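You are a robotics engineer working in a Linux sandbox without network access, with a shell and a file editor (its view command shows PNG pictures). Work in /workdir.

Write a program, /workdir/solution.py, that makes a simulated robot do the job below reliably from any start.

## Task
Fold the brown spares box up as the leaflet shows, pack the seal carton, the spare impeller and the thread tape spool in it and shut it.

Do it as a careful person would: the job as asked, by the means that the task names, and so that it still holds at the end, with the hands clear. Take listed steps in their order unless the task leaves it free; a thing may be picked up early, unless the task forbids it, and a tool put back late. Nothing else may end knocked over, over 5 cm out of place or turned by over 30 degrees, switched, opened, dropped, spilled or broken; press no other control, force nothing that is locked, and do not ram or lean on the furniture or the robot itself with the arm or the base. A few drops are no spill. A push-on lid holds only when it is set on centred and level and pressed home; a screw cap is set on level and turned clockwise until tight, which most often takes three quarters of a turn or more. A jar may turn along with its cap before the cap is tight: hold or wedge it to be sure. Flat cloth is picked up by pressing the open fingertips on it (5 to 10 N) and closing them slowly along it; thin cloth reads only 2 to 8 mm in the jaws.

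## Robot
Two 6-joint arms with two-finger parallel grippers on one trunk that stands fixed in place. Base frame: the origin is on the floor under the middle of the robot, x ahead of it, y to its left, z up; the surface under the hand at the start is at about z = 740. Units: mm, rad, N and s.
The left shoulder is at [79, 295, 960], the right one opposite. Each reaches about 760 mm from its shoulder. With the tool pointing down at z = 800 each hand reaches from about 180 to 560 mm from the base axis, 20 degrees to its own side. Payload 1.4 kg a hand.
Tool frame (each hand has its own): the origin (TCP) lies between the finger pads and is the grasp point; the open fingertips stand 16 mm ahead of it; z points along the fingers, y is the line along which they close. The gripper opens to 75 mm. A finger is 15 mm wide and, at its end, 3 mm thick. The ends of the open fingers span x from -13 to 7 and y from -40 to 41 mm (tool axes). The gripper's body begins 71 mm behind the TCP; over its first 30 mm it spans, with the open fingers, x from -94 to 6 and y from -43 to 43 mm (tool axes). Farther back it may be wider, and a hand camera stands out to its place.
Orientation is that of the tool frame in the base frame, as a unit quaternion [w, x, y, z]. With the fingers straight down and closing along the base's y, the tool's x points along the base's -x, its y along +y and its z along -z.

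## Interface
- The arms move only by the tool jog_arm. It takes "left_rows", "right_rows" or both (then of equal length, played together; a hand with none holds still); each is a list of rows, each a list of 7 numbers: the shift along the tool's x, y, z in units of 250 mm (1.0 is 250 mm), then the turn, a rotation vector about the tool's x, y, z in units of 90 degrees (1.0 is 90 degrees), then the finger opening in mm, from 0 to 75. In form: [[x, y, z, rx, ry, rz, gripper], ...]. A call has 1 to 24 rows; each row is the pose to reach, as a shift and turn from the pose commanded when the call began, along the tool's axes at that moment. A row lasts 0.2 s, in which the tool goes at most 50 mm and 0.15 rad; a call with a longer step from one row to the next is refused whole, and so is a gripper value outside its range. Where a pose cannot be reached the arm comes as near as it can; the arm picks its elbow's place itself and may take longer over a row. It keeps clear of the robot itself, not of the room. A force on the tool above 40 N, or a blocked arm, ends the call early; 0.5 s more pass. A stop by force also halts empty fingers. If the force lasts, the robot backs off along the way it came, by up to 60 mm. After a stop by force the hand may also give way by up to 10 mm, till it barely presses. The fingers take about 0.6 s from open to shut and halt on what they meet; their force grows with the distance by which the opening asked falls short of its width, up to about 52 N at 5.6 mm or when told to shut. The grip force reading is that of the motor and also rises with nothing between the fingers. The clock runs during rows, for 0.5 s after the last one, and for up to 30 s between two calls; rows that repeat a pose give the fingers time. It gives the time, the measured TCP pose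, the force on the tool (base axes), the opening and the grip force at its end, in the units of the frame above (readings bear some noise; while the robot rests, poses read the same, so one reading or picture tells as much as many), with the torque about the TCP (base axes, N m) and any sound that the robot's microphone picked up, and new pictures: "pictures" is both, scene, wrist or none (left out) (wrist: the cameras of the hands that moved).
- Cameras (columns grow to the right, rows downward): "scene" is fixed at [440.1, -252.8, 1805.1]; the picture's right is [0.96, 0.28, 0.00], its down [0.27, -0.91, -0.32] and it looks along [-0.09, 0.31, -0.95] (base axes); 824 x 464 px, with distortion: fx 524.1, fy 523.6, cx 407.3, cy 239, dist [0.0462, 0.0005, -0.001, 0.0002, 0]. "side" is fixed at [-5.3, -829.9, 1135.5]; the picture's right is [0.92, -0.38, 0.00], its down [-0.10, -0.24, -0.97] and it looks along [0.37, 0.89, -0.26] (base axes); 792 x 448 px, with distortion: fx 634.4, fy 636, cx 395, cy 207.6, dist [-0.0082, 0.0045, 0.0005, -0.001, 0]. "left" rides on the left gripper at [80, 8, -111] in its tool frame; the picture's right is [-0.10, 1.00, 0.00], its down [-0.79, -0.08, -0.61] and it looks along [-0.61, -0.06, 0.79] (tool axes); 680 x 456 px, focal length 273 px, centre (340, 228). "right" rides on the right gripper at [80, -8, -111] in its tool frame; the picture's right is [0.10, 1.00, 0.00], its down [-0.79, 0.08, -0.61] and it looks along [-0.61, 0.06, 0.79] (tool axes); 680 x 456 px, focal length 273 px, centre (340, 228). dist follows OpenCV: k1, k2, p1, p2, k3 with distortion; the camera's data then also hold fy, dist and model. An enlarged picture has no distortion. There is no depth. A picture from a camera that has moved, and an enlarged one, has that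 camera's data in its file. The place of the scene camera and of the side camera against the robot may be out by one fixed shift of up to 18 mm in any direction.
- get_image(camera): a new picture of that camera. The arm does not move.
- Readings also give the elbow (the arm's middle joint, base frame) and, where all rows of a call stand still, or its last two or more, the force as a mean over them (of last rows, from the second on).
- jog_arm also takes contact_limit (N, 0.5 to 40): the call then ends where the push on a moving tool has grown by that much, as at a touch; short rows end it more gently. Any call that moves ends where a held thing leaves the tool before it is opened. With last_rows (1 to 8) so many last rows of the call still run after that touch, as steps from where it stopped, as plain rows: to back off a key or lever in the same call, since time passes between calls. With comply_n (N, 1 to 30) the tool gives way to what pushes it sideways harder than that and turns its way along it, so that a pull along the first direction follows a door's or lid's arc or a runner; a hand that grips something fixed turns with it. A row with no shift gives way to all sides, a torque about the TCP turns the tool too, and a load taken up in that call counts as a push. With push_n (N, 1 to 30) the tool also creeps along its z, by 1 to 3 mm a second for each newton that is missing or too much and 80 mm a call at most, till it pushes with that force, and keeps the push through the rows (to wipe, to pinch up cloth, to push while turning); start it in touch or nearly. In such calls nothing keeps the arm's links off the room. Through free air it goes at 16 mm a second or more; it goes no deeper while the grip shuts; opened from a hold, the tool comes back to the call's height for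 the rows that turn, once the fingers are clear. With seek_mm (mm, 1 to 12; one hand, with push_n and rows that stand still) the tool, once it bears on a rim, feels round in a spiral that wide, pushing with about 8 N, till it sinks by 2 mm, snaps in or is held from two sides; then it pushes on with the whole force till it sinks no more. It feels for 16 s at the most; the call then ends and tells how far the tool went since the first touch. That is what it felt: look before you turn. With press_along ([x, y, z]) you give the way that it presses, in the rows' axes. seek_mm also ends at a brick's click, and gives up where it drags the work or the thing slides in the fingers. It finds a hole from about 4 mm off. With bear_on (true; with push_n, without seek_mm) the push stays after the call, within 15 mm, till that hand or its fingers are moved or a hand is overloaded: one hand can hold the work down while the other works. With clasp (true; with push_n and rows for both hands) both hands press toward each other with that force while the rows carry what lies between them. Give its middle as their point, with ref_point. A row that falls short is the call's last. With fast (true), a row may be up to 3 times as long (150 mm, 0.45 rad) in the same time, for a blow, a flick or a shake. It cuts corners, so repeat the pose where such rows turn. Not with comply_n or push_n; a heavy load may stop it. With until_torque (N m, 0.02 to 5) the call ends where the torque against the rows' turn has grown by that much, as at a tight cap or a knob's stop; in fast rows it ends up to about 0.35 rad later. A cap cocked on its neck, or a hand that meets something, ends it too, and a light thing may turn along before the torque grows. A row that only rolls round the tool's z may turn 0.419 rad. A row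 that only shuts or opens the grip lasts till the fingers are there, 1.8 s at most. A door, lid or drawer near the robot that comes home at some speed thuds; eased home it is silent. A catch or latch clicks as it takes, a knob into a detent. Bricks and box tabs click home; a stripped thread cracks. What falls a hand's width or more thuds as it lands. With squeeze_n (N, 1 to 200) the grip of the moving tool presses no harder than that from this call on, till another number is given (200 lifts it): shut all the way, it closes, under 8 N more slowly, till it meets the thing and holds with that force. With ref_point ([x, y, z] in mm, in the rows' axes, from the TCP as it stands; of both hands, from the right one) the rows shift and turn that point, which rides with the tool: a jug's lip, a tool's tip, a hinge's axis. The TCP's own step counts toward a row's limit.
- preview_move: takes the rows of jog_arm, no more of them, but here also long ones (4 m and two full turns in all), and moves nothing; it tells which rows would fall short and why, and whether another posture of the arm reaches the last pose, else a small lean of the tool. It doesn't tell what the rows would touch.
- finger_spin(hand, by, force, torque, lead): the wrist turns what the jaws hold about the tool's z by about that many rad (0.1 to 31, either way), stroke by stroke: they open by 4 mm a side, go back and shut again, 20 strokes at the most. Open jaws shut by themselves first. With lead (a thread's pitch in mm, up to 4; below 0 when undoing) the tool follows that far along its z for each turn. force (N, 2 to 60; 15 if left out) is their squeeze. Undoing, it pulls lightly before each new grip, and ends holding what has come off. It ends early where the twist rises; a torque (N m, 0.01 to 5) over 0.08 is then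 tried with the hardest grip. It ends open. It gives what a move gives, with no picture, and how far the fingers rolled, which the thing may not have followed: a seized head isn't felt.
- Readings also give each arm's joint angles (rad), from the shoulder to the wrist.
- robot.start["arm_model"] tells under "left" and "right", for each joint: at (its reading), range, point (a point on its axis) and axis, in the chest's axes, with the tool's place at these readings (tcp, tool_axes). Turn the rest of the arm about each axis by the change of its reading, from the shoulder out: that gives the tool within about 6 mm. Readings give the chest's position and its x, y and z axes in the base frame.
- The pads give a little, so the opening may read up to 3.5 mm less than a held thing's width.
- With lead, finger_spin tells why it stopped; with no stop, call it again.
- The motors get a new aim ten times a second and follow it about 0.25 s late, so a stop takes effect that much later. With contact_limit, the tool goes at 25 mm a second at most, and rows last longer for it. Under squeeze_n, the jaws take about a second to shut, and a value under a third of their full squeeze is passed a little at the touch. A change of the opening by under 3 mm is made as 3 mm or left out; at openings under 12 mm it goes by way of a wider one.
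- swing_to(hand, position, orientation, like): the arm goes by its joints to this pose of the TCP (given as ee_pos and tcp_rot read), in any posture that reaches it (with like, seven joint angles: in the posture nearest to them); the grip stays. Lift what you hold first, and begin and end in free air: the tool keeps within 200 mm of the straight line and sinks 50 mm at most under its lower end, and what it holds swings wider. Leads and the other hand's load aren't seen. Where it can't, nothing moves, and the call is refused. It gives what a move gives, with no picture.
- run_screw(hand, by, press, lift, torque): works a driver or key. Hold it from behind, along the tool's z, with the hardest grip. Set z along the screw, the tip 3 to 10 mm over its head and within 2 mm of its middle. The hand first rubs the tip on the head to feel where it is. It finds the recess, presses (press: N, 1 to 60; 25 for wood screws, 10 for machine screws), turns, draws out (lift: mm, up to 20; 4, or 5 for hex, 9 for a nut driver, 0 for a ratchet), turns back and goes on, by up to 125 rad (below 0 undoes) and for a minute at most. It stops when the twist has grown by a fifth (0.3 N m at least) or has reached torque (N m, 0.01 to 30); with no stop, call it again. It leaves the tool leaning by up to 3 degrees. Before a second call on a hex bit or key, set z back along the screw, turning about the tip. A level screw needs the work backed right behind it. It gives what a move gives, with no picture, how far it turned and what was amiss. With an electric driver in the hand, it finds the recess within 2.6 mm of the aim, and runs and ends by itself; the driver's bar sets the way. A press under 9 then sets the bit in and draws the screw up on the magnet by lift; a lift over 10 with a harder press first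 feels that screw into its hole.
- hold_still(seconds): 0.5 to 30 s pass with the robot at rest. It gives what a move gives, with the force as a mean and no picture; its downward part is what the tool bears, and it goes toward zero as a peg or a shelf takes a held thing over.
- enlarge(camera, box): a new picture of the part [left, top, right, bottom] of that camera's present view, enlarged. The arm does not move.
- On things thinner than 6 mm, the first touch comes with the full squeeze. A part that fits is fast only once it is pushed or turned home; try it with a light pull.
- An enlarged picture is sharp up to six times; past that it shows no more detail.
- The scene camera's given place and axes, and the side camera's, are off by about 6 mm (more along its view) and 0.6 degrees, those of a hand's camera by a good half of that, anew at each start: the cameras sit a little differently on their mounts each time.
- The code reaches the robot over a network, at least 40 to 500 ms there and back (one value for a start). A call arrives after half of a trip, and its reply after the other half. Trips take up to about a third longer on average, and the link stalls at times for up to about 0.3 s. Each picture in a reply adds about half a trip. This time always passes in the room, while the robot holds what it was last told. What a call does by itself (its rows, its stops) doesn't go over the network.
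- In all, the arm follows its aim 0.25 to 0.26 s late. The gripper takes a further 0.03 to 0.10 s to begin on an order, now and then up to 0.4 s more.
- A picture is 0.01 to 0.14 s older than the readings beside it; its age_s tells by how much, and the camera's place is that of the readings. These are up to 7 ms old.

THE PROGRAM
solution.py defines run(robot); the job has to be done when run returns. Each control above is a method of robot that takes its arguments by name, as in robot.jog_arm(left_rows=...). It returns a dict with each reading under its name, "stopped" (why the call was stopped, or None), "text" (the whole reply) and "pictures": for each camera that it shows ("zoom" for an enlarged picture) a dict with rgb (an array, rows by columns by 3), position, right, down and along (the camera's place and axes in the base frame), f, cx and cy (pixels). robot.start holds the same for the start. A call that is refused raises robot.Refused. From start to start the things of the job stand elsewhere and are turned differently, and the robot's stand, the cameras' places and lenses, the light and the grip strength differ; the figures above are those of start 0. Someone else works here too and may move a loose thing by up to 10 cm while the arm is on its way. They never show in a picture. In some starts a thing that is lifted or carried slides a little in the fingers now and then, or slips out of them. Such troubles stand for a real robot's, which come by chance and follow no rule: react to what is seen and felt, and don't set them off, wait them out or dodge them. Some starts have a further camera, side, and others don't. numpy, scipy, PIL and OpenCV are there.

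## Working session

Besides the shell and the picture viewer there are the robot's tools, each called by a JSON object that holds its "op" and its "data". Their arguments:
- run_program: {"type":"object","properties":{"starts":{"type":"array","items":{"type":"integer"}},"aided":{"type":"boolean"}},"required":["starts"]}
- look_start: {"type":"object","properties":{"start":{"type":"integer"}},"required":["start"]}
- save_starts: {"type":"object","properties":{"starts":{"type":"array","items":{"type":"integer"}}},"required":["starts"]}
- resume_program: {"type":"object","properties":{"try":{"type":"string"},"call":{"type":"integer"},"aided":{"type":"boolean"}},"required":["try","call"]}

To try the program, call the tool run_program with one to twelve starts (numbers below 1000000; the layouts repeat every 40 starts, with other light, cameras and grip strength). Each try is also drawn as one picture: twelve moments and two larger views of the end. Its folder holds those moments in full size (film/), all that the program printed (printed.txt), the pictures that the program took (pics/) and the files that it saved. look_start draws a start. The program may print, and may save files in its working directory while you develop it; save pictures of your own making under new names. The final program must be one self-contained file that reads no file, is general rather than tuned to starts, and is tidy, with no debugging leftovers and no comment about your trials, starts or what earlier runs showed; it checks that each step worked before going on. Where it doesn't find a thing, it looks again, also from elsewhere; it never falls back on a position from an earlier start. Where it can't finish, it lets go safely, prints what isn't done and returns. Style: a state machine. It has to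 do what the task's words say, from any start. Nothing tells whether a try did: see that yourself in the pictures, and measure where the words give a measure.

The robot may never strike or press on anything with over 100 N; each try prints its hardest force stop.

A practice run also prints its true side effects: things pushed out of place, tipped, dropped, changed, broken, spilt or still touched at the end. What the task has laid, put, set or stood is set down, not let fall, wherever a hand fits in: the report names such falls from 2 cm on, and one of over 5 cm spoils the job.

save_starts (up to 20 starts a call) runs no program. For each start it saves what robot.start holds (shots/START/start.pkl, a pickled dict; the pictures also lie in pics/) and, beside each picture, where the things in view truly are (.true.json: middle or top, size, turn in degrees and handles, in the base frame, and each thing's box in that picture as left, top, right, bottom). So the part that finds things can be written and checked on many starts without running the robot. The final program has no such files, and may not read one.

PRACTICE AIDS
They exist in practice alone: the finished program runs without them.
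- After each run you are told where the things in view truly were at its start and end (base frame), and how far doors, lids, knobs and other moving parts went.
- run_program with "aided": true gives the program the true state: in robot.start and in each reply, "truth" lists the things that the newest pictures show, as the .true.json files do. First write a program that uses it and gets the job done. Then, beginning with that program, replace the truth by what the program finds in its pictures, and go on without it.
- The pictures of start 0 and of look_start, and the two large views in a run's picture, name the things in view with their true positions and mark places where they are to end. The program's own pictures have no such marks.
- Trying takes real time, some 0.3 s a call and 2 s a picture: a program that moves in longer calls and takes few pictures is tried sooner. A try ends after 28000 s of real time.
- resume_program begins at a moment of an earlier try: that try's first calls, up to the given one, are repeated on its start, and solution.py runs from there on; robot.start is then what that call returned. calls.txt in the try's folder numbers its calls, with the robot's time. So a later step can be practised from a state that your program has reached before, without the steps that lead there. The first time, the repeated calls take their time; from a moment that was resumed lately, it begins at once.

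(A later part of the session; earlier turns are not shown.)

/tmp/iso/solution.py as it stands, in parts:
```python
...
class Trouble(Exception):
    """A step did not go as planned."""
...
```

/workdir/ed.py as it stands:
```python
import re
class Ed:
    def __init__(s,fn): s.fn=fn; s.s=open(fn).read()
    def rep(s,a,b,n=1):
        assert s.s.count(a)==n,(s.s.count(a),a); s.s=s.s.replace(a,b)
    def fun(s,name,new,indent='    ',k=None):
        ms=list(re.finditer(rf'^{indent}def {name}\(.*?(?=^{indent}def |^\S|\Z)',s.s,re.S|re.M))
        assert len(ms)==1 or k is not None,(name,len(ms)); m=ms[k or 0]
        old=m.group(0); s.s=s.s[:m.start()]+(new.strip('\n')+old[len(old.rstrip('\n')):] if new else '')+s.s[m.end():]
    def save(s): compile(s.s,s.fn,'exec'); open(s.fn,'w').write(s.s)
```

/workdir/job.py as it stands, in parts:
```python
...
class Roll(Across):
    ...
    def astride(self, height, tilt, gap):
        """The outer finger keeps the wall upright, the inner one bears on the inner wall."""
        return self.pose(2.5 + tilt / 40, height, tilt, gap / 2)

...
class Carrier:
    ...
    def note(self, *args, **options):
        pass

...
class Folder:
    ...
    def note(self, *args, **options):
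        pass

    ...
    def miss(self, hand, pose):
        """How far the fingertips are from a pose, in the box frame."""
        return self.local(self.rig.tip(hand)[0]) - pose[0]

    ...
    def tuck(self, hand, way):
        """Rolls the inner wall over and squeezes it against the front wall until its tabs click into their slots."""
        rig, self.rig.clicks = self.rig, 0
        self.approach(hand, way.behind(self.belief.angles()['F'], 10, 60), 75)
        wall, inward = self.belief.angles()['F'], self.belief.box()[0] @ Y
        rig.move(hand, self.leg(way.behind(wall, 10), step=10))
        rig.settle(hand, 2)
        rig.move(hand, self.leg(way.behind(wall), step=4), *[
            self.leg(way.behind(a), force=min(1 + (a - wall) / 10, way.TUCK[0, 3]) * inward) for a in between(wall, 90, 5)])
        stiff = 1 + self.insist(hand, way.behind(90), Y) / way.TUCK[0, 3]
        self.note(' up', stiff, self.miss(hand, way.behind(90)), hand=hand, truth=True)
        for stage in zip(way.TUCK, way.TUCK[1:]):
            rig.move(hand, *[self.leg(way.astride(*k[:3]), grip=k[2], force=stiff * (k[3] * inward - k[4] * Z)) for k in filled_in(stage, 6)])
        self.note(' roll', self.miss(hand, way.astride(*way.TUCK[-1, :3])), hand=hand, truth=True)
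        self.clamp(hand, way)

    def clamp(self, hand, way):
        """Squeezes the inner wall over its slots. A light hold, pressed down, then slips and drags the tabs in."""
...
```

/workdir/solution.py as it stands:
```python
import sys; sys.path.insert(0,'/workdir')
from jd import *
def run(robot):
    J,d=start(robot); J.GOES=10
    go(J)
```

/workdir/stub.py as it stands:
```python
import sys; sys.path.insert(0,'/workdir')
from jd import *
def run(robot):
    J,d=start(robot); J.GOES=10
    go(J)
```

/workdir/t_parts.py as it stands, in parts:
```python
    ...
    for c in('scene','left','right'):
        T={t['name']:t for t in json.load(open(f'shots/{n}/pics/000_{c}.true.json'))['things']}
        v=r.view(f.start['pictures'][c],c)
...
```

```bash
cd /workdir && grep -n "^class \|^def \|    def " core.py | tr '\n' ';' | cut -c1-4000; echo; sed -n '/^class Arm/,$p' core.py
```

```text
19:class Trouble(Exception):;25:def unit(v):;29:def turn(axis, angle):;39:def exp_rot(v):;44:def log_rot(R):;49:def from_quat(q):;53:def upright(camera_side, lean=0.0):;59:def fill(outline, step):;69:def shell(low, high, step=10):;76:def outline_of(points, step=None):;87:def both_halves(half):;91:def flipped(outline, su, sv=1):;120:def panel_poses(angles):;131:def rim_samples(outline, step=5):;146:def panel_map():;159:def panel_points(angles, names=NAMES):;163:def first_hit(poses, eye, rays):;197:def other(hand):;201:def hand_points(gap):;208:def trunk_distance(points):;215:class Chain:;218:    def __init__(self, start, hand):;232:    def links(self, q):;242:    def tip(self, q):;246:    def inverse(self, tip, R, offsets=0):;267:    def solve(self, tip, R, margin=0.0, offsets=0):;271:    def torques(self, q, force, at):;279:    def surface(self, q, gap, radii=LINKS[:3]):;287: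    def room_to_upper_arm(self, q):;294:class Arm:;297:    def __init__(self, start, hand):;306:    def read(self, reply):;314:    def rest(self):;319:    def bend(self, q, force, at):;327:class View:;332:    def __init__(self, picture, camera):;347:    def white_balance(self, rgb):;358:    def pixels(self, points, place, axes):;367:    def hide(self, points, place, axes, radius):;374:    def hide_hull(self, points, place, axes):;379:    def hide_shelf(self, place, axes):;387:    def on_plane(self, pixels, height, place, axes):;396:    def match(self, evidence, inside, outside, near, reach, steps, place, axes):;412:    def seek(self, pixels, normals, reach):;426:    def card_ends(self, pixels, steps):;431:    def finger_apex(self, near):;448:class Belief:;462:    def __init__(self):;465:    def forget(self):;468:    def doubt_calibration(self):;471:    def renew(self, index, value, spread):;479:    def expect(self, spread=8, **angles):;483:    def box_nudged(self, shift=6, angle=2):;486:    def offsets(self, hand, x=None):;490:    def box(self, x=None):;494:    def angles(self, x=None):;498:    def spread(self, name):;501:    def camera(self, view, x=None):;510:    def jacobian(self, measure, x, entries):;520:    def posterior(self, J, weights, P):;523:    def update(self, measure, seen, noise, entries, gate=4):;533:    def see_fingers(self, view):;537:        def measure(x):;544:    def rim_pixels(self, view, x, panel, points):;550:    def silhouette(self, view, x):;573:    def see_box(self, view, start=None):;607:    def find_box(self, view, reach=(112, 112, rad(38)), steps=(14, 3)):;623:    def explain(self, views, guesses=({},), enough=.94):;640:class Rig:;647:    def __init__(self, robot):;653:    def take(self, reply):;659:    def joints(self, hand):;664:    def tip(self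, hand):;667:    def solve(self, hand, tip, R, margin=.03):;670:    def aim(self, hand):;675:    def view(self, picture, camera):;694:    def glance(self, hand):;702:    def overview(self):;705:    def row(self, hand, q, grip, force, at):;717:    def line(self, hand, tip=None, R=None, grip=None, force=None, step=20, rows=1, point=(0, 0, 0)):;735:    def play(self, hand, rows, **options):;769:    def move(self, hand, *legs, **options):;773:    def make_exact(self, hand):;782:    def settle(self, hand, tolerance=1.0):;798:    def touch_down(self, hand):;808:    def shift(self, hand, *moves):;813:    def arm_trees(self, hand, joints, gaps):;819:    def parked_trees(self, hand):;822:    def surroundings(self, hand):;828:    def clearance(self, hand, q, gap, trees, bench=True):;840:    def travel(self, hand, tip, R, grip):;851:        def steps(a, b, size):;854:        def free(a, b, margin):;862:        def raised(q, by):;881:    def park(self, hand):;886:    def dwell(self, seconds):;889:    def back_off(self, hand):;

class Arm:
    """What one arm was last told and what it reads."""

    def __init__(self, start, hand):
        self.hand, self.chain = hand, Chain(start, hand)
        self.sense = np.zeros(6)        # the way in which each joint last moved
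        self.trim = np.zeros(6)         # what it was found to stay short of its command, beyond its friction
        self.eased = 1                  # the share of the force asked for that its joints bear
        self.load = None                # points on the part that it carries, in the tool frame
        self.read(start)
        self.rest()

    def read(self, reply):
        self.q = np.array(reply[self.hand + '_joint angles'])[JOINTS]
        self.pose = np.array(reply[self.hand + '_ee_pos']), from_quat(reply[self.hand + '_tcp_rot'])
        self.gap = reply[self.hand + '_finger_gap']
        self.squeeze = reply[self.hand + '_gripper_force']  # dev
        self.felt = np.array(reply[self.hand + '_wrist_force'])
        self.moment = np.array(reply[self.hand + '_moment'])

    def rest(self):
        """The command is about the pose that was read, as at the start and after a stop."""
        self.command, self.exact, self.grip = self.pose, False, self.gap if self.load is None else 0
        self.aim, self.force = None, np.zeros(3)

    def bend(self, q, force, at):
        """What the links turn beyond their motors, and what the motors give way to the force."""
        gravity, load = self.chain.torques(q, force, at)
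        return FLEX * (gravity - [0, 8, -5, -1, 0, 0] - load) - BACKLASH * self.sense, load / STIFFNESS


# ---------------------------------------------------------------- pictures

class View:
    """One picture with its camera's data."""

    BY_SHELF = 2    # in the map of what is hidden; all else that hides is 1

    def __init__(self, picture, camera):
        self.camera, self.rgb = camera, picture['rgb']
        axes = np.array([picture['right'], picture['down'], picture['along']], float)
        self.axes, self.place = Rotation.from_matrix(axes).as_matrix(), np.array(picture['position'], float)
        self.focal = np.array([picture['f'], picture.get('fy', picture['f'])])
        self.centre = np.array([picture['cx'], picture['cy']]) - 0.5
        self.lens = picture.get('dist')
        smooth = cv2.GaussianBlur(self.rgb.astype('f4'), (0, 0), 0.8)
        smooth *= self.white_balance(smooth)
        self.brown = smooth[..., 0] - smooth[..., 2]
        tint = np.log(smooth + 6)
        self.red, self.light, self.blue = tint[..., 0] - tint[..., 1], tint[..., 1], tint[..., 2] - tint[..., 1]
        self.card = np.where(self.red < .45, np.clip((self.red - self.blue - .26) / .08, -1, 1), -1)
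        self.hidden = np.zeros(self.rgb.shape[:2], 'u1')

    def white_balance(self, rgb):
        """The gains that make the gripper, or in the scene picture the trunk's shelf, as grey as they are."""
        height, width = rgb.shape[:2]
        grey = rgb[int(.78 * height):int(.95 * height), int(.35 * width):int(.65 * width)].reshape(-1, 3)
        if self.camera not in HANDS:
            shelf = np.mgrid[0:130:4, -300:300:4, SHELF_TOP:SHELF_TOP + 1].reshape(3, -1).T
            u, v = self.pixels(shelf, self.place, self.axes).astype(int).T
            shown = (u >= 0) & (u < width) & (v >= 0) & (v < height)
            grey = rgb[v[shown], u[shown]]
        return np.median((grey[:, 1:2] + 1) / (grey + 1), 0) * (1.01, 1, 1.015) if len(grey) > 100 else 1

    def pixels(self, points, place, axes):
        d = (points - place) @ axes.T
        ab = d[..., :2] / np.maximum(d[..., 2:], 1)
        if self.lens is not None:
            k, r2, a, b = self.lens, (ab ** 2).sum(-1, keepdims=True), ab[..., :1], ab[..., 1:]
            ab = ab * (1 + k[0] * r2 + k[1] * r2 * r2) + np.concatenate(
                [2 * k[2] * a * b + k[3] * (r2 + 2 * a * a), k[2] * (r2 + 2 * b * b) + 2 * k[3] * a * b], -1)
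        return ab * self.focal + self.centre

    def hide(self, points, place, axes, radius):
        """Marks what balls about these points cover."""
        depth = (points - place) @ axes[2]
        near = depth > 20
        for (u, v), d in zip(self.pixels(points[near], place, axes).clip(-9e3, 9e3), depth[near]):
            cv2.circle(self.hidden, (int(u), int(v)), int(self.focal[0] * radius / d) + 2, 1, -1)

    def hide_hull(self, points, place, axes):
        hull = cv2.convexHull(self.pixels(points, place, axes).clip(-3e3, 3e3).astype('i4'))
        cv2.fillConvexPoly(self.hidden, hull, 1)
        cv2.polylines(self.hidden, [hull], True, 1, 12)

    def hide_shelf(self, place, axes):
        """Marks what the shelf of the robot's trunk covers."""
        pixels = np.moveaxis(np.indices(self.hidden.shape)[::-1], 0, -1)
        for height in (SHELF_BOTTOM, SHELF_TOP):
            if place[2] > height:
                spots = self.on_plane(pixels, height, place, axes)
                self.hidden[(spots[..., 0] < SHELF_FRONT) & (abs(spots[..., 1]) < SHELF_END)] = self.BY_SHELF

    def on_plane(self, pixels, height, place, axes):
        """Where the rays through these pixels meet a level plane."""
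        ab = (np.asarray(pixels, float) - self.centre) / self.focal
        if self.lens is not None:
            bulge = self.lens[0] * (ab ** 2).sum(-1, keepdims=True)
            ab = ab / (1 + bulge / (1 + 2 * bulge))
        rays = ab @ axes[:2] + axes[2]
        return place + rays * (height - place[2]) / np.minimum(rays[..., 2:], -1e-3)

    def match(self, evidence, inside, outside, near, reach, steps, place, axes):
        """The x, y and yaw within reach of `near` at which points inside and outside a thing best suit the evidence."""
        evidence = np.pad(np.where(self.hidden, 0, evidence), 1)
        points, signs = np.vstack([inside, outside]), np.r_[np.ones(len(inside)), -np.ones(len(outside))]
        for step in steps:
            grid = np.meshgrid(*[np.arange(-r, r + 1, step) for r in reach[:2]], 0)
            shifts = np.stack(grid, -1).reshape(-1, 1, 3) + [*near[:2], BENCH]
            yaws, scores = near[2] + np.arange(-reach[2], reach[2] + 1e-3, step / 150), []
            for yaw in yaws:
                pixels = self.pixels(points @ turn(Z, yaw).T + shifts, place, axes)
                u, v = np.clip(pixels + 1.5, 0, np.array(evidence.shape[::-1]) - 1).astype(int).T
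                scores.append(signs @ evidence[v, u] / len(signs))
            i, j = np.unravel_index(np.argmax(scores), np.shape(scores))
            near, reach = np.array([*shifts[j, 0, :2], yaws[i]]), (step, step, step / 150)
        return near

    def seek(self, pixels, normals, reach):
        """How far along each normal the card ends, and how sharply."""
        steps = np.arange(-reach - 2, reach + 3)
        where = (pixels[:, None] + steps[None, :, None] * normals[:, None]).transpose(2, 0, 1)[::-1]
        along = (normals * [1, -1]).T[:, :, None]
        brown = np.mean([map_coordinates(self.brown, where + k * along, order=1, mode='nearest') for k in (-4, -2, 0, 2, 4)], 0)
        fall = brown[:, :-2] - brown[:, 2:]
        fall[map_coordinates(self.hidden, where, order=0, mode='nearest')[:, 1:-1] > 0] = 0
        beyond = np.mean([map_coordinates(self.card, where + k * normals.T[::-1, :, None], order=1, mode='nearest') for k in (3, 5, 7)], 0)
        steps = steps[1:-1]
        best = (fall * np.interp(beyond[:, 1:-1], [0, .9], [1, .2]) * np.exp(-.35 * (steps / reach) ** 2))[:, 1:-1].argmax(1) + 1
        a, b, c = (fall[np.arange(len(fall)), best + k] for k in (-1, 0, 1))
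        return steps[best] + np.clip(.5 * (a - c) / np.minimum(a - 2 * b + c, -1e-6), -.5, .5), b

    def card_ends(self, pixels, steps):
        """Whether the tint is that of card one step before each pixel and is not one step beyond."""
        before, beyond = (map_coordinates(self.card, (pixels + k * steps).T[::-1], order=1, mode='nearest') for k in (-1, 1))
        return (before > .3) & (beyond < -.3)

    def finger_apex(self, near):
        """The end of the dark finger that is expected at this pixel, or None."""
        x, y = int(near[0]) - 25, int(near[1]) - 20
        patch = cv2.GaussianBlur(self.rgb[y:y + 60, x:x + 50].astype('f4'), (0, 0), .6)
        patch = cv2.resize(patch, None, fx=4, fy=4, interpolation=cv2.INTER_CUBIC).max(2)
        dark, bright = np.percentile(patch[-40:], 15), np.percentile(patch[:60], 30)
        mask = cv2.morphologyEx((patch < (dark + bright) / 2).astype('u1'), cv2.MORPH_OPEN, np.ones((7, 7)))
        count, labels, stats, _ = cv2.connectedComponentsWithStats(mask)
        if count < 2 or bright < 1.5 * dark:
            return None
        rows, columns = np.nonzero(labels == 1 + np.argmax(stats[1:, 4]))
        top = rows.min()
        if top < 6:
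            return None
        return np.array([x + (columns[rows < top + 8].mean() + .5) / 4 - 1, y + (top + .5) / 4 - 1])


class Belief:
    """A Kalman filter for the joints' offsets, the cameras' mounts, the box's place and its creases' angles."""

    OFFSET = {'left': slice(0, 6), 'right': slice(6, 12)}
    PLAY = {'left': slice(12, 18), 'right': slice(18, 24)}
    MOUNT = {'left': slice(24, 30), 'right': slice(30, 36), 'scene': slice(36, 42)}
    BOX = slice(42, 45)
    CREASE = {name: 45 + i for i, name in enumerate(NAMES)}
    AT_FIRST = np.r_[rad([1.2, 1.2, 1.2, 2.2, 2, 2.2] * 2), [1e-4] * 12, [3, 3, 4.5, .007, .007, .007] * 2,
                     12, 12, 14, [.011] * 3, 300, 300, 3, [.1] * 15]
    SLACK = np.r_[[.008] * 12, [0] * 12, [1.5, 1.5, 1.5, .004, .004, .004] * 3, 4, 4, .015, 0, [2] * 14]    # for doubt in the model
    CREEP = np.r_[[0] * 46, [.5] * 14]
    APEXES = np.array([[5.7, -39.55, 16.5], [5.7, 39.55, 16.5]])

    def __init__(self):
        self.x, self.P = np.zeros(len(self.AT_FIRST)), np.diag(self.AT_FIRST ** 2)

    def forget(self):
        self.renew(slice(None), 0, self.AT_FIRST)

    def doubt_calibration(self):
        self.P = self.P + np.diag(self.AT_FIRST * (np.arange(len(self.x)) < self.BOX.start) / 2) ** 2

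    def renew(self, index, value, spread):
        """Forgets what was known about some entries."""
        self.x[index] = value
        self.P[index, :] = 0
        self.P[:, index] = 0
        index = np.arange(len(self.x))[index]
        self.P[index, index] = np.square(spread)

    def expect(self, spread=8, **angles):
        for name, angle in angles.items():
            self.renew(self.CREASE[name], angle, spread)

    def box_nudged(self, shift=6, angle=2):
        self.P[self.BOX, self.BOX] += np.diag([shift, shift, rad(angle)]) ** 2

    def offsets(self, hand, x=None):
        x = self.x if x is None else x
        return x[self.OFFSET[hand]] + x[self.PLAY[hand]]

    def box(self, x=None):
        bx, by, yaw = (self.x if x is None else x)[self.BOX]
        return turn(Z, yaw), np.array([bx, by, BENCH])

    def angles(self, x=None):
        x = self.x if x is None else x
        return {name: x[i] for name, i in self.CREASE.items()}

    def spread(self, name):
        return np.sqrt(self.P[self.CREASE[name], self.CREASE[name]])

    def camera(self, view, x=None):
        """The true place and axes of a view's camera."""
        x = self.x if x is None else x
        mount = x[self.MOUNT[view.camera]]
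< truncated lines 214-336 >
...se enough):
                break
            self.x, self.P = before[0].copy(), before[1].copy()
            self.expect(**guess)
            found = np.mean([self.find_box(view) if search and view is views[0] else self.see_box(view) for view in views])
            if found > best[0] + .02:
                best = found, self.x, self.P
        _, self.x, self.P = best
        return best[0]


# ---------------------------------------------------------------- moving and looking

class Rig:
    """Both arms, moved in true coordinates, and the cameras."""

    REST = {'left': (np.array([250, 450, 960.]), upright(-X)), 'right': (np.array([250, -480, 960.]), upright(-X))}
    PART_SQUEEZE = 20
    MOST_GIVE, MOST_LAG = .13, 84       # how far a joint and the tool may be held back before the arm counts as blocked

    def __init__(self, robot):
        self.robot, self.belief = robot, Belief()
        self.arms = {hand: Arm(robot.start, hand) for hand in HANDS}
        self.reply = robot.start
        self.obstacles, self.clicks, self.last_moved = {}, 0, HANDS[0]

    def take(self, reply):
        self.reply = reply
        self.clicks += reply['text'].partition('heard:')[2].count('click')
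        for arm in self.arms.values():
            arm.read(reply)

    def joints(self, hand):
        """The true joint angles."""
        arm = self.arms[hand]
        return arm.q + self.belief.offsets(hand) + arm.bend(arm.q, arm.force, arm.pose[0])[0]

    def tip(self, hand):
        return self.arms[hand].chain.tip(self.joints(hand))

    def solve(self, hand, tip, R, margin=.03):
        return self.arms[hand].chain.solve(tip, R, margin, self.belief.offsets(hand))

    def aim(self, hand):
        """The true joint angles that the arm was last sent to."""
        arm = self.arms[hand]
        return self.joints(hand) if arm.aim is None else arm.aim + self.belief.offsets(hand)

    def view(self, picture, camera):
        view = View(picture, camera)
        if camera in HANDS:
            arm = self.arms[camera]
            view.chain, view.q = arm.chain, self.joints(camera) - self.belief.offsets(camera)
            view.mount, view.mount_axes = arm.pose[1].T @ (view.place - arm.pose[0]), view.axes @ arm.pose[1]
            eye = view.mount + self.belief.x[Belief.MOUNT[camera]][:3], view.mount_axes
            finger = np.array([(6, 0, 16), (6, 3, 16), (-5, 0, 16), (-47, 0, -27), (-95, 0, -47), (8, 11, -15),
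                               (9, 26, -53), (9, 0, -58), (-95, 26, -54), (9, 24, -66)]) + arm.gap / 2 * Y
            for points in (finger, finger * [1, -1, 1], shell([-95, -45, -100], [10, 45, -54], 200)):
                view.hide_hull(points, *eye)
            if arm.load is not None:
                view.hide_hull(arm.load, *eye)
        for hand, arm in self.arms.items():
            if hand != camera:
                view.hide(arm.chain.surface(self.joints(hand), arm.gap, LINKS), *self.belief.camera(view), 14)
        view.hide_shelf(*self.belief.camera(view))
        return view

    def glance(self, hand):
        """A picture from a hand's camera."""
        view = self.view(self.robot.get_image(camera=hand)['pictures'][hand], hand)
        if self.arms[hand].gap > 74:
            self.belief.see_fingers(view)
        self.belief.renew(Belief.PLAY[hand], 0, [.002, .003, .003, .004, .004, .004])
        return view

    def overview(self):
        return self.view(self.robot.get_image(camera='scene')['pictures']['scene'], 'scene')

    def row(self, hand, q, grip, force, at):
        """The command that brings the links to q while the point `at` pushes with `force`."""
        arm = self.arms[hand]
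        aim = q - self.belief.offsets(hand)
        if arm.aim is not None:
            arm.sense = np.clip(arm.sense + (aim - arm.aim) / .003, -1, 1)
        arm.aim, arm.force, arm.grip = aim, force, grip
        give, (p, _, points, axes) = arm.bend(q, force, at)[1], arm.chain.links(q)
        arm.eased = 1 / max(1, np.abs(give).max() / self.MOST_GIVE, np.linalg.norm(give @ np.cross(axes, p - points)) / self.MOST_LAG)
        beyond, give = arm.bend(q, force * arm.eased, at)
        return (*arm.chain.links(aim - beyond + give + FRICTION * arm.sense + arm.trim)[:2], grip)

    def line(self, hand, tip=None, R=None, grip=None, force=None, step=20, rows=1, point=(0, 0, 0)):
        """Rows along a straight line; what is left out stays. `point`, from the tips in the tool's axes, pushes."""
        arm, q = self.arms[hand], self.aim(hand)
        (tip0, R0), grip0, force0 = arm.chain.tip(q), arm.grip, arm.force
        shift = np.zeros(3) if tip is None else tip - tip0
        spin = np.zeros(3) if R is None else log_rot(R @ R0.T)
        more = np.zeros(3) if force is None else force - force0
        wider = 0 if grip is None else grip - grip0
        count = int(np.ceil(max(rows, np.linalg.norm(shift) / step, np.linalg.norm(spin) / .09, np.linalg.norm(more) / 4)))
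        out = []
        for s in np.arange(1, count + 1) / count:
            t, Rs = tip0 + s * shift, exp_rot(s * spin) @ R0
            q = self.solve(hand, t, Rs, -.02)
            if q is None:
                raise Trouble(f'the {hand} hand cannot reach {t.round()}')
            out.append(self.row(hand, q, grip0 + s * wider, force0 + s * more, t + Rs @ point))
        return out

    def play(self, hand, rows, **options):
        """Sends rows to an arm, in steps and calls that are not too long."""
        arm, self.last_moved = self.arms[hand], hand
        while rows:
            steps = []
            for (p0, R0, *_), (p, R, grip) in zip([arm.command] + rows, rows):
                spin = log_rot(R @ R0.T)
                count = int(max(np.linalg.norm(p - p0) / 45, np.linalg.norm(spin) / .135)) + 1
                steps += [(p0 + s * (p - p0), exp_rot(s * spin) @ R0, grip) for s in np.arange(1, count + 1) / count]
            (p0, R0), part, rows = arm.command, steps[:24], steps[24:]
            self.take(self.robot.jog_arm(**options, **{hand + '_rows': [
                [*map(float, R0.T @ (p - p0) / 250), *map(float, log_rot(R0.T @ R) / rad(90)), float(np.clip(grip, 0, 75))]
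                for p, R, grip in part]}))
            arm.command = part[-1][:2]
            stop, short = self.reply['stopped'], re.search(r'out of reach.*?row (\d+)', self.reply['text'])
            if short and not stop:      # the command stays as near to that row as it could come
                arm.rest()
                arm.command = part[min(int(short.group(1)), len(part)) - 1][:2]
                raise Trouble(f'the {hand} hand falls short of where it was sent')
            if not stop:
                continue
            second = self.arms[other(hand)]     # a stop sets the commands of both arms to their poses
            wanted, arm.command, second.command = second.command, arm.pose, second.pose
            arm.exact = second.exact = False
            if 'left the tool' not in stop:     # which is also said of card that shifts between the fingers
                arm.rest()
                second.rest()
                raise Trouble(f'a move was stopped: {stop}')
            if second.force.any():
                self.play(second.hand, [(*wanted, second.grip)] * 2)
                self.last_moved = hand
            row = re.search(r'row (\d+)', stop)
            rows = part[min(int(row.group(1)) if row else 24, len(part) - 1):] + rows

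    def move(self, hand, *legs, **options):
        """Plays straight legs, each a dict of line()'s arguments."""
        self.play(hand, [row for leg in legs for row in self.line(hand, **leg)], **options)

    def make_exact(self, hand):
        """Rows count from the last command, which a stop leaves in doubt; a swing on the spot sets it anew."""
        arm = self.arms[hand]
        place, R = arm.command
        with suppress(self.robot.Refused):
            self.take(self.robot.swing_to(hand=hand, position=place.tolist(), like=self.reply[hand + '_joint angles'],
                                          orientation=np.roll(Rotation.from_matrix(R).as_quat(), 1).tolist()))
            arm.exact = not self.reply['stopped']

    def settle(self, hand, tolerance=1.0):
        """Makes up for the joints' friction until a hand in free air is where it was sent."""
        arm, q = self.arms[hand], self.aim(hand)
        tip, _ = arm.chain.tip(q)
        _, _, points, axes = arm.chain.links(q)
        levers = np.linalg.norm(np.cross(axes, tip - points), axis=1)
        for _ in range(6):
            if np.linalg.norm(self.tip(hand)[0] - tip) < tolerance:
                break
            error = q - self.joints(hand)
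            error[np.abs(error) * levers < .35 * tolerance] = 0
            sense = np.where(error, np.sign(error), arm.sense)
            arm.trim = np.clip(arm.trim + error - .15 * FRICTION * (sense - arm.sense), -.025, .025)
            arm.sense = sense
            self.play(hand, [self.row(hand, q, arm.grip, arm.force, tip)] * 2)

    def touch_down(self, hand):
        """Lowers a hand in steps until the bench bears it; False if there is nothing to bear it."""
        arm, heights = self.arms[hand], [np.inf, self.tip(hand)[0][2]]
        for _ in range(9):
            self.shift(hand, -4 * Z)
            heights.append(self.tip(hand)[0][2])
            if heights[-3] - heights[-1] < 2.5 or heights[-2] - heights[-1] < 1.5 and arm.felt[2] > 3:
                return True
        return heights[-1] > BENCH - 20

    def shift(self, hand, *moves):
        """Moves a hand slowly on from where it was last sent."""
        tips = self.arms[hand].chain.tip(self.aim(hand))[0] + np.cumsum(moves, 0)
        self.move(hand, *(dict(tip=tip, step=3) for tip in tips), dict())

    def arm_trees(self, hand, joints, gaps):
        """Trees of an arm in some postures: as it truly stands, and as the robot takes it to stand when it keeps clear of itself."""
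        chain, offsets = self.arms[hand].chain, self.belief.offsets(hand)
        return tuple(cKDTree(np.vstack([chain.surface(q - off, gap, radii) for q, gap in zip(joints, gaps)]))
                     for off, radii in ((0, LINKS), (offsets, KEPT_CLEAR)))

    def parked_trees(self, hand):
        return self.arm_trees(hand, [self.arms[hand].chain.solve(*self.REST[hand])], [75])

    def surroundings(self, hand):
        """Trees of all that a hand has to keep clear of: the things, and the other arm."""
        (R, t), second = self.belief.box(), other(hand)
        return (cKDTree(np.vstack([panel_points(self.belief.angles()) @ R.T + t, *self.obstacles.values()])),
                *self.arm_trees(second, [self.aim(second)], [self.arms[second].gap]))

    def clearance(self, hand, q, gap, trees, bench=True):
        arm, read = self.arms[hand], q - self.belief.offsets(hand)
        points, wider = arm.chain.surface(q, gap), arm.chain.surface(read, gap, KEPT_CLEAR)
        if arm.load is not None:
            p, R = arm.chain.links(q)[:2]
            points = np.vstack([points, arm.load @ R.T + p])
        room = [tree.query(p, distance_upper_bound=40)[0].min() for tree, p in zip(trees, (points, points, wider))]
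        room += [arm.chain.room_to_upper_arm(read), trunk_distance(points).min()]
        if room[-1] < 50:
            room.append(trunk_distance(arm.chain.surface(read, gap)).min() - 3)
        return min(*room, points[:, 2].min() - BENCH if bench else 40, 40)

    def travel(self, hand, tip, R, grip):
        """Takes a hand through free air to a pose."""
        arm = self.arms[hand]
        if not arm.exact:
            self.make_exact(hand)
        start, goal = self.aim(hand), arm.chain.solve(tip, R)
        if goal is None:
            raise Trouble(f'the {hand} hand cannot reach {tip.round()}')
        trees, gap, arm.trim = self.surroundings(hand), max(grip, arm.gap), np.zeros(6)
        ends = [(arm.chain.tip(q)[0], self.clearance(hand, q, gap, trees)) for q in (start, goal)]

        def steps(a, b, size):
            return np.linspace(a, b, int(np.abs(b - a).max() / size) + 2)[1:]

        def free(a, b, margin):
            for q in steps(a, b, .05):
                here = arm.chain.tip(q)[0]
                wanted = min([margin] + [room - 2 + margin / 150 * np.linalg.norm(here - end) for end, room in ends])
                if self.clearance(hand, q, gap, trees) < wanted:
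                    return False
            return True

        def raised(q, by):
            t, Rq = arm.chain.tip(q)
            for way in (Z, unit(Z - Rq[:, 2]), -Rq[:, 2]):
                up = self.solve(hand, t + by * way, Rq)
                if up is not None:
                    return up
            return q - by / 400 * np.array([0, 1, 0, 0, 0, 0])

        routes = [[]] + [[raised(start, a), raised(goal, b)] for a, b in ((40, 40), (90, 40), (40, 90), (100, 100), (170, 170))]
        random, offsets = np.random.default_rng(0), self.belief.offsets(hand)
        routes += [[r[0], raised((r[0] + r[1]) / 2, 60) + random.normal(0, .25, 6), r[1]] for r in routes[1:] * 8]
        for margin, via in [(25, via) for via in routes[:14]] + [(margin, via) for margin in (16, 9) for via in routes]:
            route = [start] + [np.clip(q - offsets, arm.chain.low + .04, arm.chain.high - .04) + offsets for q in via] + [goal]
            if all(free(a, b, margin) for a, b in zip(route, route[1:])):
                path = [q for a, b in zip(route, route[1:]) for q in steps(a, b, .055)]
                return self.play(hand, [self.row(hand, q, grip, np.zeros(3), tip) for q in path + [goal]],
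                                 squeeze_n=200 if arm.load is None else self.PART_SQUEEZE)
        raise Trouble(f'the {hand} hand finds no free way to {tip.round()}')

    def park(self, hand):
        tip, R = self.REST[hand]
        if np.linalg.norm(self.tip(hand)[0] - tip) > 40:
            self.travel(hand, tip, R, 75)

    def dwell(self, seconds):
        self.take(self.robot.hold_still(seconds=seconds))

    def back_off(self, hand):
        """Sets down what a hand carries, lets go and draws the fingers out."""
        arm = self.arms[hand]
        if arm.load is not None and arm.gap > 15:
            with suppress(Trouble):
                self.move(hand, dict(tip=self.tip(hand)[0] * [1, 1, 0] + (BENCH + 5) * Z, step=5), contact_limit=8)
        arm.load, arm.aim = None, None
        tip, R = self.tip(hand)
        if tip[2] > BENCH + 200:
            return
        with suppress(Trouble):
            self.move(hand, dict(force=0 * Z, rows=2), dict(grip=min(arm.gap + (26 if arm.gap < 36 else 10), 75), rows=4), squeeze_n=200)
        away = unit((tip - self.tip(other(hand))[0]) * [1, 1, 0])
        for aside, way in product((0, .4, 1), (-R[:, 2], unit(Z - R[:, 2]), Z)):
            if self.solve(hand, tip + 60 * (way + aside * away), R) is not None:
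                with suppress(Trouble):
                    return self.move(hand, dict(tip=tip + 60 * (way + aside * away), step=8))
```

```bash
cd /workdir && cat mm.py; ls runs/113_start266/pics | grep png | awk -F_ '$1>=455 && $1<=490' | tr '\n' ' '; echo; ls runs/113_start290/pics | grep png | awk -F_ '$1>=365 && $1<=400' | tr '\n' ' '; cat crop.py
```

```text
import sys,glob,cv2,numpy as np
d=glob.glob('runs/'+sys.argv[1])[0]; ims=[]
for n in sys.argv[2:]:
    f=glob.glob(f'{d}/pics/{n}_*.png')[0]; i=cv2.resize(cv2.imread(f),(510,342),interpolation=cv2.INTER_AREA); cv2.putText(i,f.split('/')[-1][:-4],(3,14),0,.5,(0,255,255)); ims.append(i)
while len(ims)%3: ims.append(0*ims[0])
cv2.imwrite('m.png',np.vstack([np.hstack(ims[i:i+3]) for i in range(0,len(ims),3)]))
457_left.png 461_right.png 472_scene.png 473_side.png 475_scene.png 476_side.png 479_right.png 480_scene.png 481_side.png 484_right.png 487_scene.png 488_side.png 
365_side.png 368_right.png 369_scene.png 370_side.png 373_right.png 376_scene.png 377_side.png 384_scene.png 385_side.png 394_scene.png 395_side.png 398_scene.png 399_side.png """crop.py run x y z half cols pics..."""
import sys,glob,cv2,json,numpy as np
d=glob.glob('runs/'+sys.argv[1]+'*')[0]; P=np.array([*map(float,sys.argv[2:5])]); half=float(sys.argv[5]); cols=int(sys.argv[6]); W=1500//cols; ims=[]
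for pat in sys.argv[7:]:
    for f in sorted(glob.glob(d+'/pics/'+pat+'.png')):
        i=cv2.imread(f)
        try: j=json.load(open(f[:-3]+'json'))
        except Exception: continue
        v=P-j['position']; z=v@j['along']; u=j['cx']+j['f']*(v@j['right'])/z; w=j['cy']+j['f']*(v@j['down'])/z; r=half*j['f']/z; s=W/2/r
        i=cv2.warpAffine(i,np.array([[s,0,W/2-s*u],[0,s,W/2-s*w]]),(W,W),flags=cv2.INTER_CUBIC)
        i=np.clip(i*(120/max(40,i.mean()))**.8,0,255).astype('u1'); cv2.putText(i,f.split('/')[-1][:-4],(3,14),0,.5,(0,255,255)); ims.append(i)
while len(ims)%cols: ims.append(0*ims[0])
cv2.imwrite('m.png',np.vstack([np.hstack(ims[i:i+cols]) for i in range(0,len(ims),cols)]))
```

```bash
cd /workdir && cat > cs.py <<'E'
"""cs.py run x y z half cols pics... : like crop.py but also for fixed cameras (uses 000_*.json)"""
import sys,glob,cv2,json,numpy as np
d=glob.glob('runs/'+sys.argv[1]+'*')[0]; P=np.array([*map(float,sys.argv[2:5])]); half=float(sys.argv[5]); cols=int(sys.argv[6]); W=1500//cols; ims=[]
for pat in sys.argv[7:]:
    for f in sorted(glob.glob(d+'/pics/'+pat+'.png')):
        i=cv2.imread(f)
        try: j=json.load(open(f[:-3]+'json'))
        except Exception: j=json.load(open(d+'/pics/000_'+f.split('_')[-1][:-3]+'json'))
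        v=P-j['position']; z=v@j['along']; u=j['cx']+j['f']*(v@j['right'])/z; w=j['cy']+j['f']*(v@j['down'])/z; r=half*j['f']/z; s=W/2/r
        i=cv2.warpAffine(i,np.array([[s,0,W/2-s*u],[0,s,W/2-s*w]]),(W,W),flags=cv2.INTER_CUBIC)
        i=np.clip(i*(120/max(40,i.mean()))**.8,0,255).astype('u1'); cv2.putText(i,f.split('/')[-1][:-4],(3,14),0,.5,(0,255,255)); ims.append(i)
while len(ims)%cols: ims.append(0*ims[0])
cv2.imwrite('m.png',np.vstack([np.hstack(ims[i:i+cols]) for i in range(0,len(ims),cols)]))
E
python cs.py 113_start266 420 40 850 260 2 472_scene 473_side 475_scene 476_side
```

```text
(no output)
```

View /workdir/m.png

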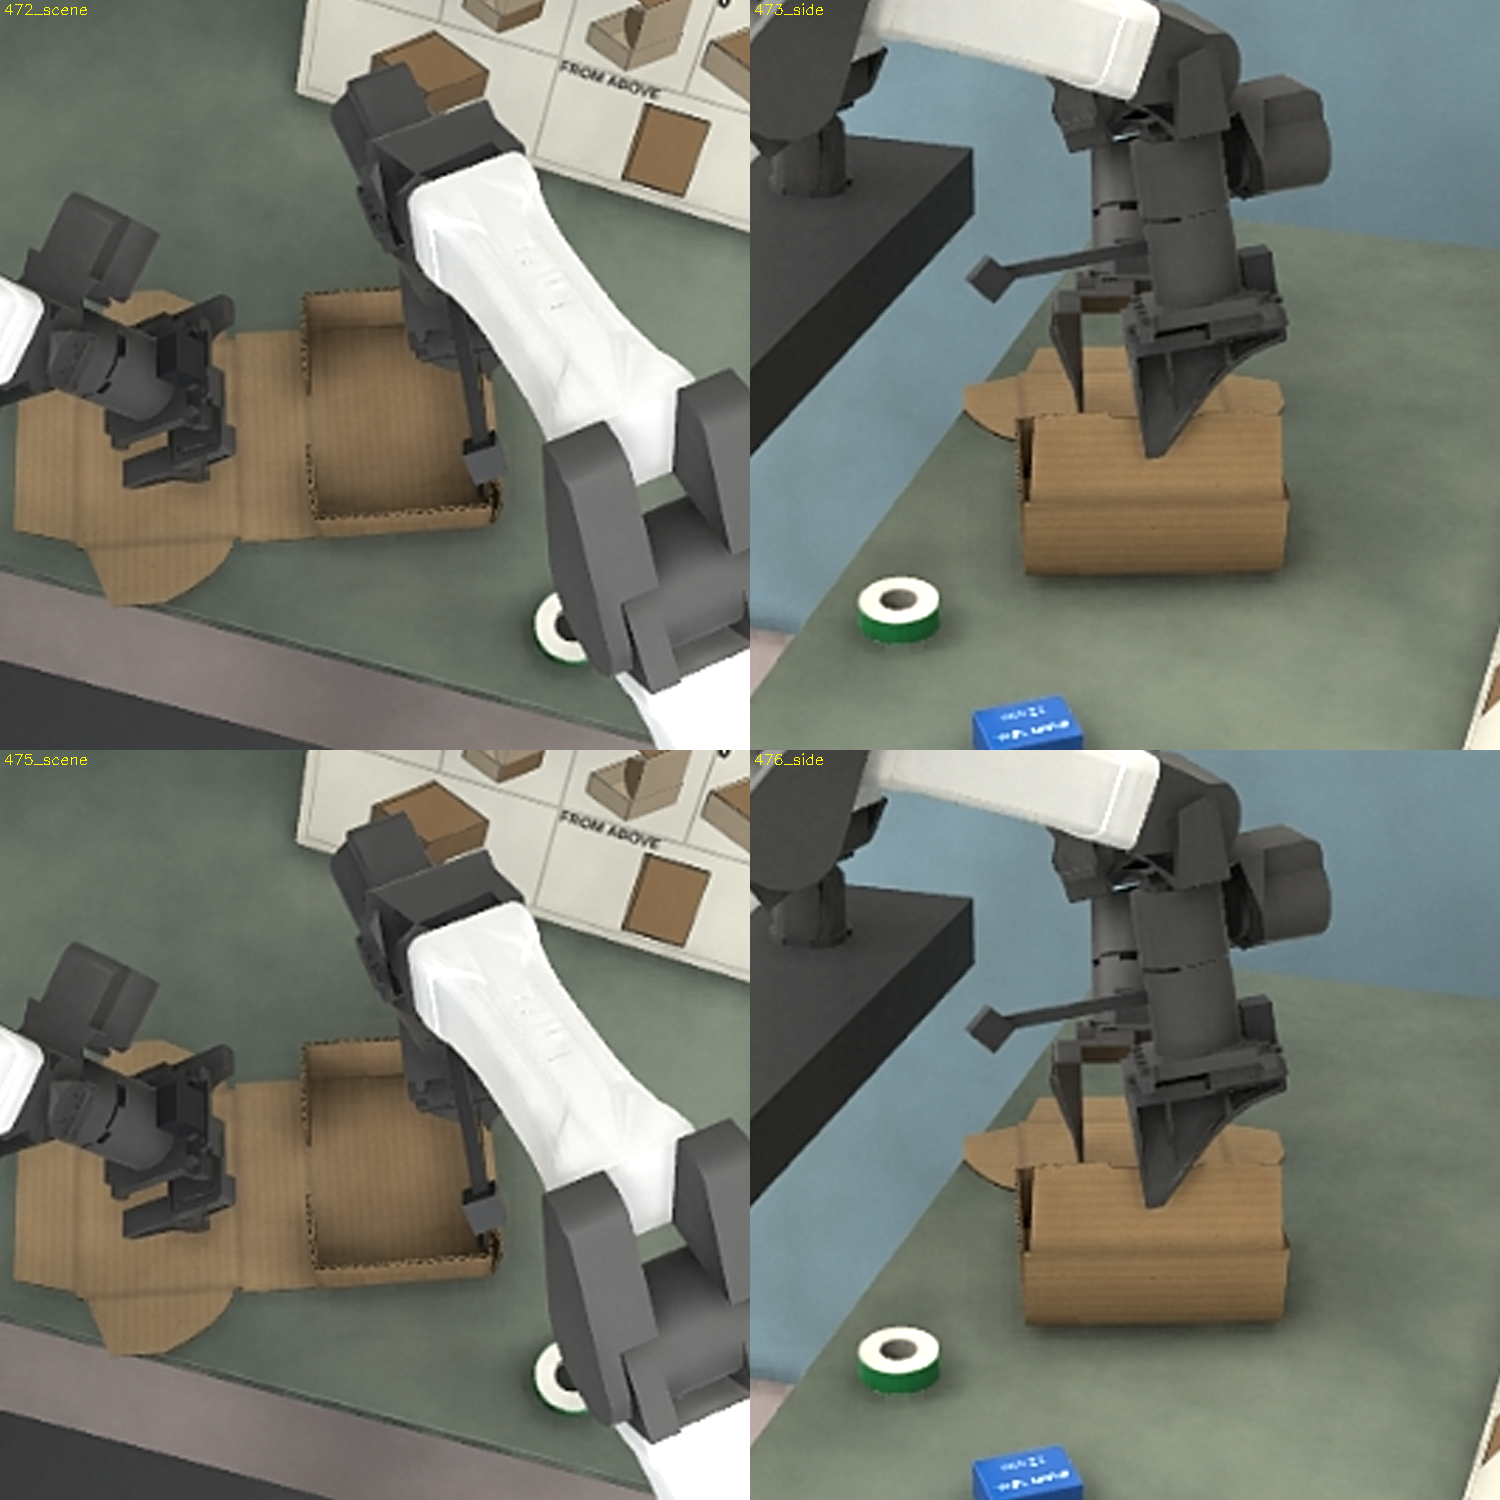

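```bash
cd /workdir && grep -H "^ roll " runs/09[89]_*/log.txt runs/1*/log.txt | python3 -c "
import sys,re
rows=[]
for l in sys.stdin:
    m=re.search(r'runs/(\S+)/log.txt: roll \[([^\]]*)\]',l); g=re.search(r' g([\d.]+)/([\d.]+)',l); T=re.search(r\"'T': ([-\d.]+)\",l); I=re.search(r\"'I': ([-\d.]+)\",l)
    rows.append((float(m.group(2).split()[2]),m.group(1),g.groups(),T and T.group(1),I and I.group(1)))
rows.sort()
print(len(rows)); [print(r) for r in rows[-16:]]
"; for f in runs/11[013]_*/log.txt; do echo -n "$(grep -c '^ clamp' $f) "; done
```

```text
64
(3.7, '099_start32', ('35.8', '2.1'), '97.8', '50.4')
(3.7, '113_start272', ('34.5', '1.3'), '97.9', '51.4')
(3.8, '111_start253', ('35.8', '1.1'), '97.4', '50.8')
(3.8, '113_start295', ('36.0', '1.1'), '97.8', '50.7')
(3.9, '101_start156', ('35.8', '1.0'), '97.2', '51.6')
(4.1, '113_start262', ('34.3', '0.9'), '97.5', '53.8')
(4.4, '098_start26', ('35.6', '0.9'), '97.9', '49.7')
(4.5, '098_start22', ('35.5', '1.9'), '98.1', '52.3')
(4.9, '098_start21', ('35.2', '0.7'), '97.9', '50.4')
(5.1, '113_start261', ('34.4', '1.6'), '97.7', '51.0')
(5.9, '101_start152', ('35.2', '1.2'), '97.8', '48.7')
(6.0, '110_start231', ('34.2', '2.2'), '97.8', '51.4')
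(6.7, '101_start148', ('35.3', '1.7'), '98.0', '48.5')
(7.2, '113_start266', ('35.0', '1.5'), '97.4', '48.7')
(39.7, '113_start290', ('53.0', '49.9'), '22.3', '94.4')
(53.2, '098_start22', ('37.6', '0.0'), None, '35.1')
1 1 1 0 1 2 1 1 2 1 1 1 1 2 1 1 2 0 1 1 1 1 1 1 2 2 1 1 1 1 1 2 1 6 1 1 
```

```bash
cd /workdir && sed -n 128,158p runs/113_start268/log.txt | cut -c1-260; echo ----; sed -n 1,14p runs/113_start260/log.txt | cut -c1-200; echo ---; sed -n 1,14p runs/113_start261/log.txt | cut -c1-200; echo; grep -c look runs/113_start288/log.txt; grep look runs/113_start288/log.txt | awk '{print $2}' | sort | uniq -c
```

```text
== PACK call 636 t=1480 box (483,-39,-308)
plan right ('seal carton', 180, 15, array([-57,   0]), array([-53. , -11.5]), np.float64(8.0), np.float64(6.3)) None
  straddle [-2.2  0.1  1.4] True [-0.4 -1.4  0.1]
 picked seal carton [ 356.  -242.9] 180 15 true [372.0, -237.0, 752.0] yaw -48.0 tilt 0 inbox [-224.8  -35.9   12. ] {} [494, -31] 52.0 [-237.8  -26.9    2.5] F[-1.2  0.9  7.4] g54.7/16.5
  lower 45 [-0.5 -0.3 -0. ]
  lower 28 [-0.2 -0.6 -0.5]
  lower 5 [-1.4  0.9 -1. ]
 put seal carton [-53.  -11.5   0. ] true [469.0, -81.0, 755.0] yaw -38.0 tilt 1 inbox [-41.3 -15.5  15. ] {} [494, -31] 52.0 [-52.8 -11.1   3.9] F[-0.5  0.6  1.7] g54.7/16.5
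 packed seal carton [-53.  -11.5   0. ] true [471.0, -83.0, 755.0] yaw -38.0 tilt 0 inbox [-41.6 -18.4  15. ] {} [495, -33] 53.0
== PACK call 665 t=1529 box (482,-39,-308)
aside right thread tape spool [ 362. -428.]
  straddle [ 2.5  0.1 -4.2] True [-1.3  0.9  0.9]
 picked thread tape spool [ 648.2 -233.9] 180 35 true [668.0, -221.0, 749.0] yaw -90.0 tilt 0 inbox [ -27.4 -258.5    9. ] {} [495, -33] 53.0 [ -44.4 -258.8   -0.4] F[-1.5  2.8  1.8] g52.8/16.3
  # 680 stopped in row 24 (right hand): the held thing left the tool; the commanded pose is now the measured one
While packing the parts: the thread tape spool has slipped out of the fingers.
== RECOVER call 681 t=1561 box (482,-39,-308)
== PACK call 694 t=1594 box (485,-42,-308)
plan right ('thread tape spool', 180, 24, array([48, -2]), array([ 44., -12.]), np.float64(8.0), np.float64(7.5)) None
  straddle [-1.3 -0.2  0.5] True [-0.   0.1  0. ]
 picked thread tape spool [ 449.5 -406. ] 105 24 true [469.0, -396.0, 749.0] yaw -121.0 tilt 0 inbox [-289.7 -204.8    9. ] {} [495, -33] 53.0 [-313.5 -196.5    2.6] F[0.7 0.2 4.7] g52.8/16.6
  lower 45 [-0.4  0.4 -0.9]
  lower 28 [ 0.5 -0.6 -1. ]
  lower 5 [ 2.5 -0.9  3.7]
 put thread tape spool [ 44. -12.   0.] true [531.0, -5.0, 752.0] yaw 6.0 tilt 0 inbox [ 57.  -13.7  12. ] {} [495, -33] 53.0 [ 46.3 -11.7   4.1] F[-1.  -0.   1.5] g52.8/16.6
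 packed thread tape spool [ 44.6 -12.6   0. ] true [533.0, -6.0, 752.0] yaw 6.0 tilt 0 inbox [ 57.4 -15.9  12. ] {} [499, -35] 53.0
== PACK call 730 t=1657 box (485,-42,-308)
== SHUT call 733 t=1663 box (488,-43,-308)
slide right ('L', -1, 0) [400. -20.] -17.56
 seen {} {} [408, -17] -16.0
plan left ('shut', -1, 25, -25) ('wall', 0, -1, -15)
 lid [ 88.   0. -35.  75.] [-1.5 -2.3 -1. ] {'RB': 89.4, 'B': 86.4, 'I': 99.7, 'lid': 4.6} [408, -17] -16.0 [-26.5  41.5 170.9] F[-0.8  0.9 -1.3] g74.5/0.3 hold 5.5
----
== SURVEY call 0 t=0 box (0,0,0)
== SIDES call 16 t=39 box (390,51,-30)
slide left ('hold', 25, 90, 0) [420. 240.] -30.35
  (look005 left 0.00)
While standing the sides up: the box does not look as expected.
== RECOVER call 25 t=57 box (420,240,-30)
  (look006 scene 0.00)
== SIDES call 36 t=85 box (416,169,-30)
plan left ('L', -1, 0, 0, 104) None
pinched (-1, 0) L -3.0 3 0.78 0.44 -0.65 0.06 [52.8, 52.5, 52.2, 49.9, 49.6] {'L': 46.5} [430, 171] -30.0
 seen {'L': '16+-3.7'} {'L': 19.1} [430, 171] -30.0
 held 11.59 {'L': 102.1, 'R': 1.0} [436, 170] -30.0 [-75.5   0.5  40.2] F[-2.9 -0.6  1.1] g2.0/49.9
 seen {'L': '62+-1.5'} {'L': 58.3} [434, 170] -30.0
== SIDES call 80 t=175 box (416,168,-30)
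---
== SURVEY call 0 t=0 box (0,0,0)
== SIDES call 16 t=40 box (353,90,-17)
slide left ('hold', 25, 90, 0) [400. 180.] -16.68
  (look005 left 0.00)
While standing the sides up: the box does not look as expected.
== RECOVER call 25 t=56 box (400,180,-17)
== SIDES call 35 t=82 box (381,146,-17)
slide left ('hold', 25, 120, 0) [400. 220.] -16.6
 seen {} {} [397, 187] -16.0
plan left ('L', -1, -12, 0, 104) None
pinched (-1, -12) L -2.5 3 0.85 -0.05 -0.01 0.32 [55.3, 54.9, 54.5, 43.5] {'L': 7.0} [397, 188] -17.0
 seen {'L': '7+-5.0'} {} [400, 186] -16.0
pinched (-1, -12) L -2.5 3 0.81 -0.17 -0.13 0.22 [54.7, 52.6, 52.2, 51.7, 47.7] {'L': 54.8} [398, 186] -16.0
 seen {'L': '19+-4.5'} {'L': 22.8} [400, 185] -16.0

2
      2 right
```

```bash
cd /workdir && cp job.py job_23.py && cat > e32.py <<'E'
from ed import Ed
e=Ed('job.py')
e.rep("""        self.note(' roll', self.miss(hand, way.astride(*way.TUCK[-1, :3])), hand=hand, truth=True)
""","""        self.note(' roll', self.miss(hand, way.astride(*way.TUCK[-1, :3])), hand=hand, truth=True)
        if self.miss(hand, way.astride(*way.TUCK[-1, :3]))[2] > 20:
            raise Trouble('the inner wall does not roll over')
""")
e.save()
E
python e32.py && diff job.py job_23.py
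cp stub.py solution.py
```

```text
1185,1186d1184
<         if self.miss(hand, way.astride(*way.TUCK[-1, :3]))[2] > 20:
<             raise Trouble('the inner wall does not roll over')
```

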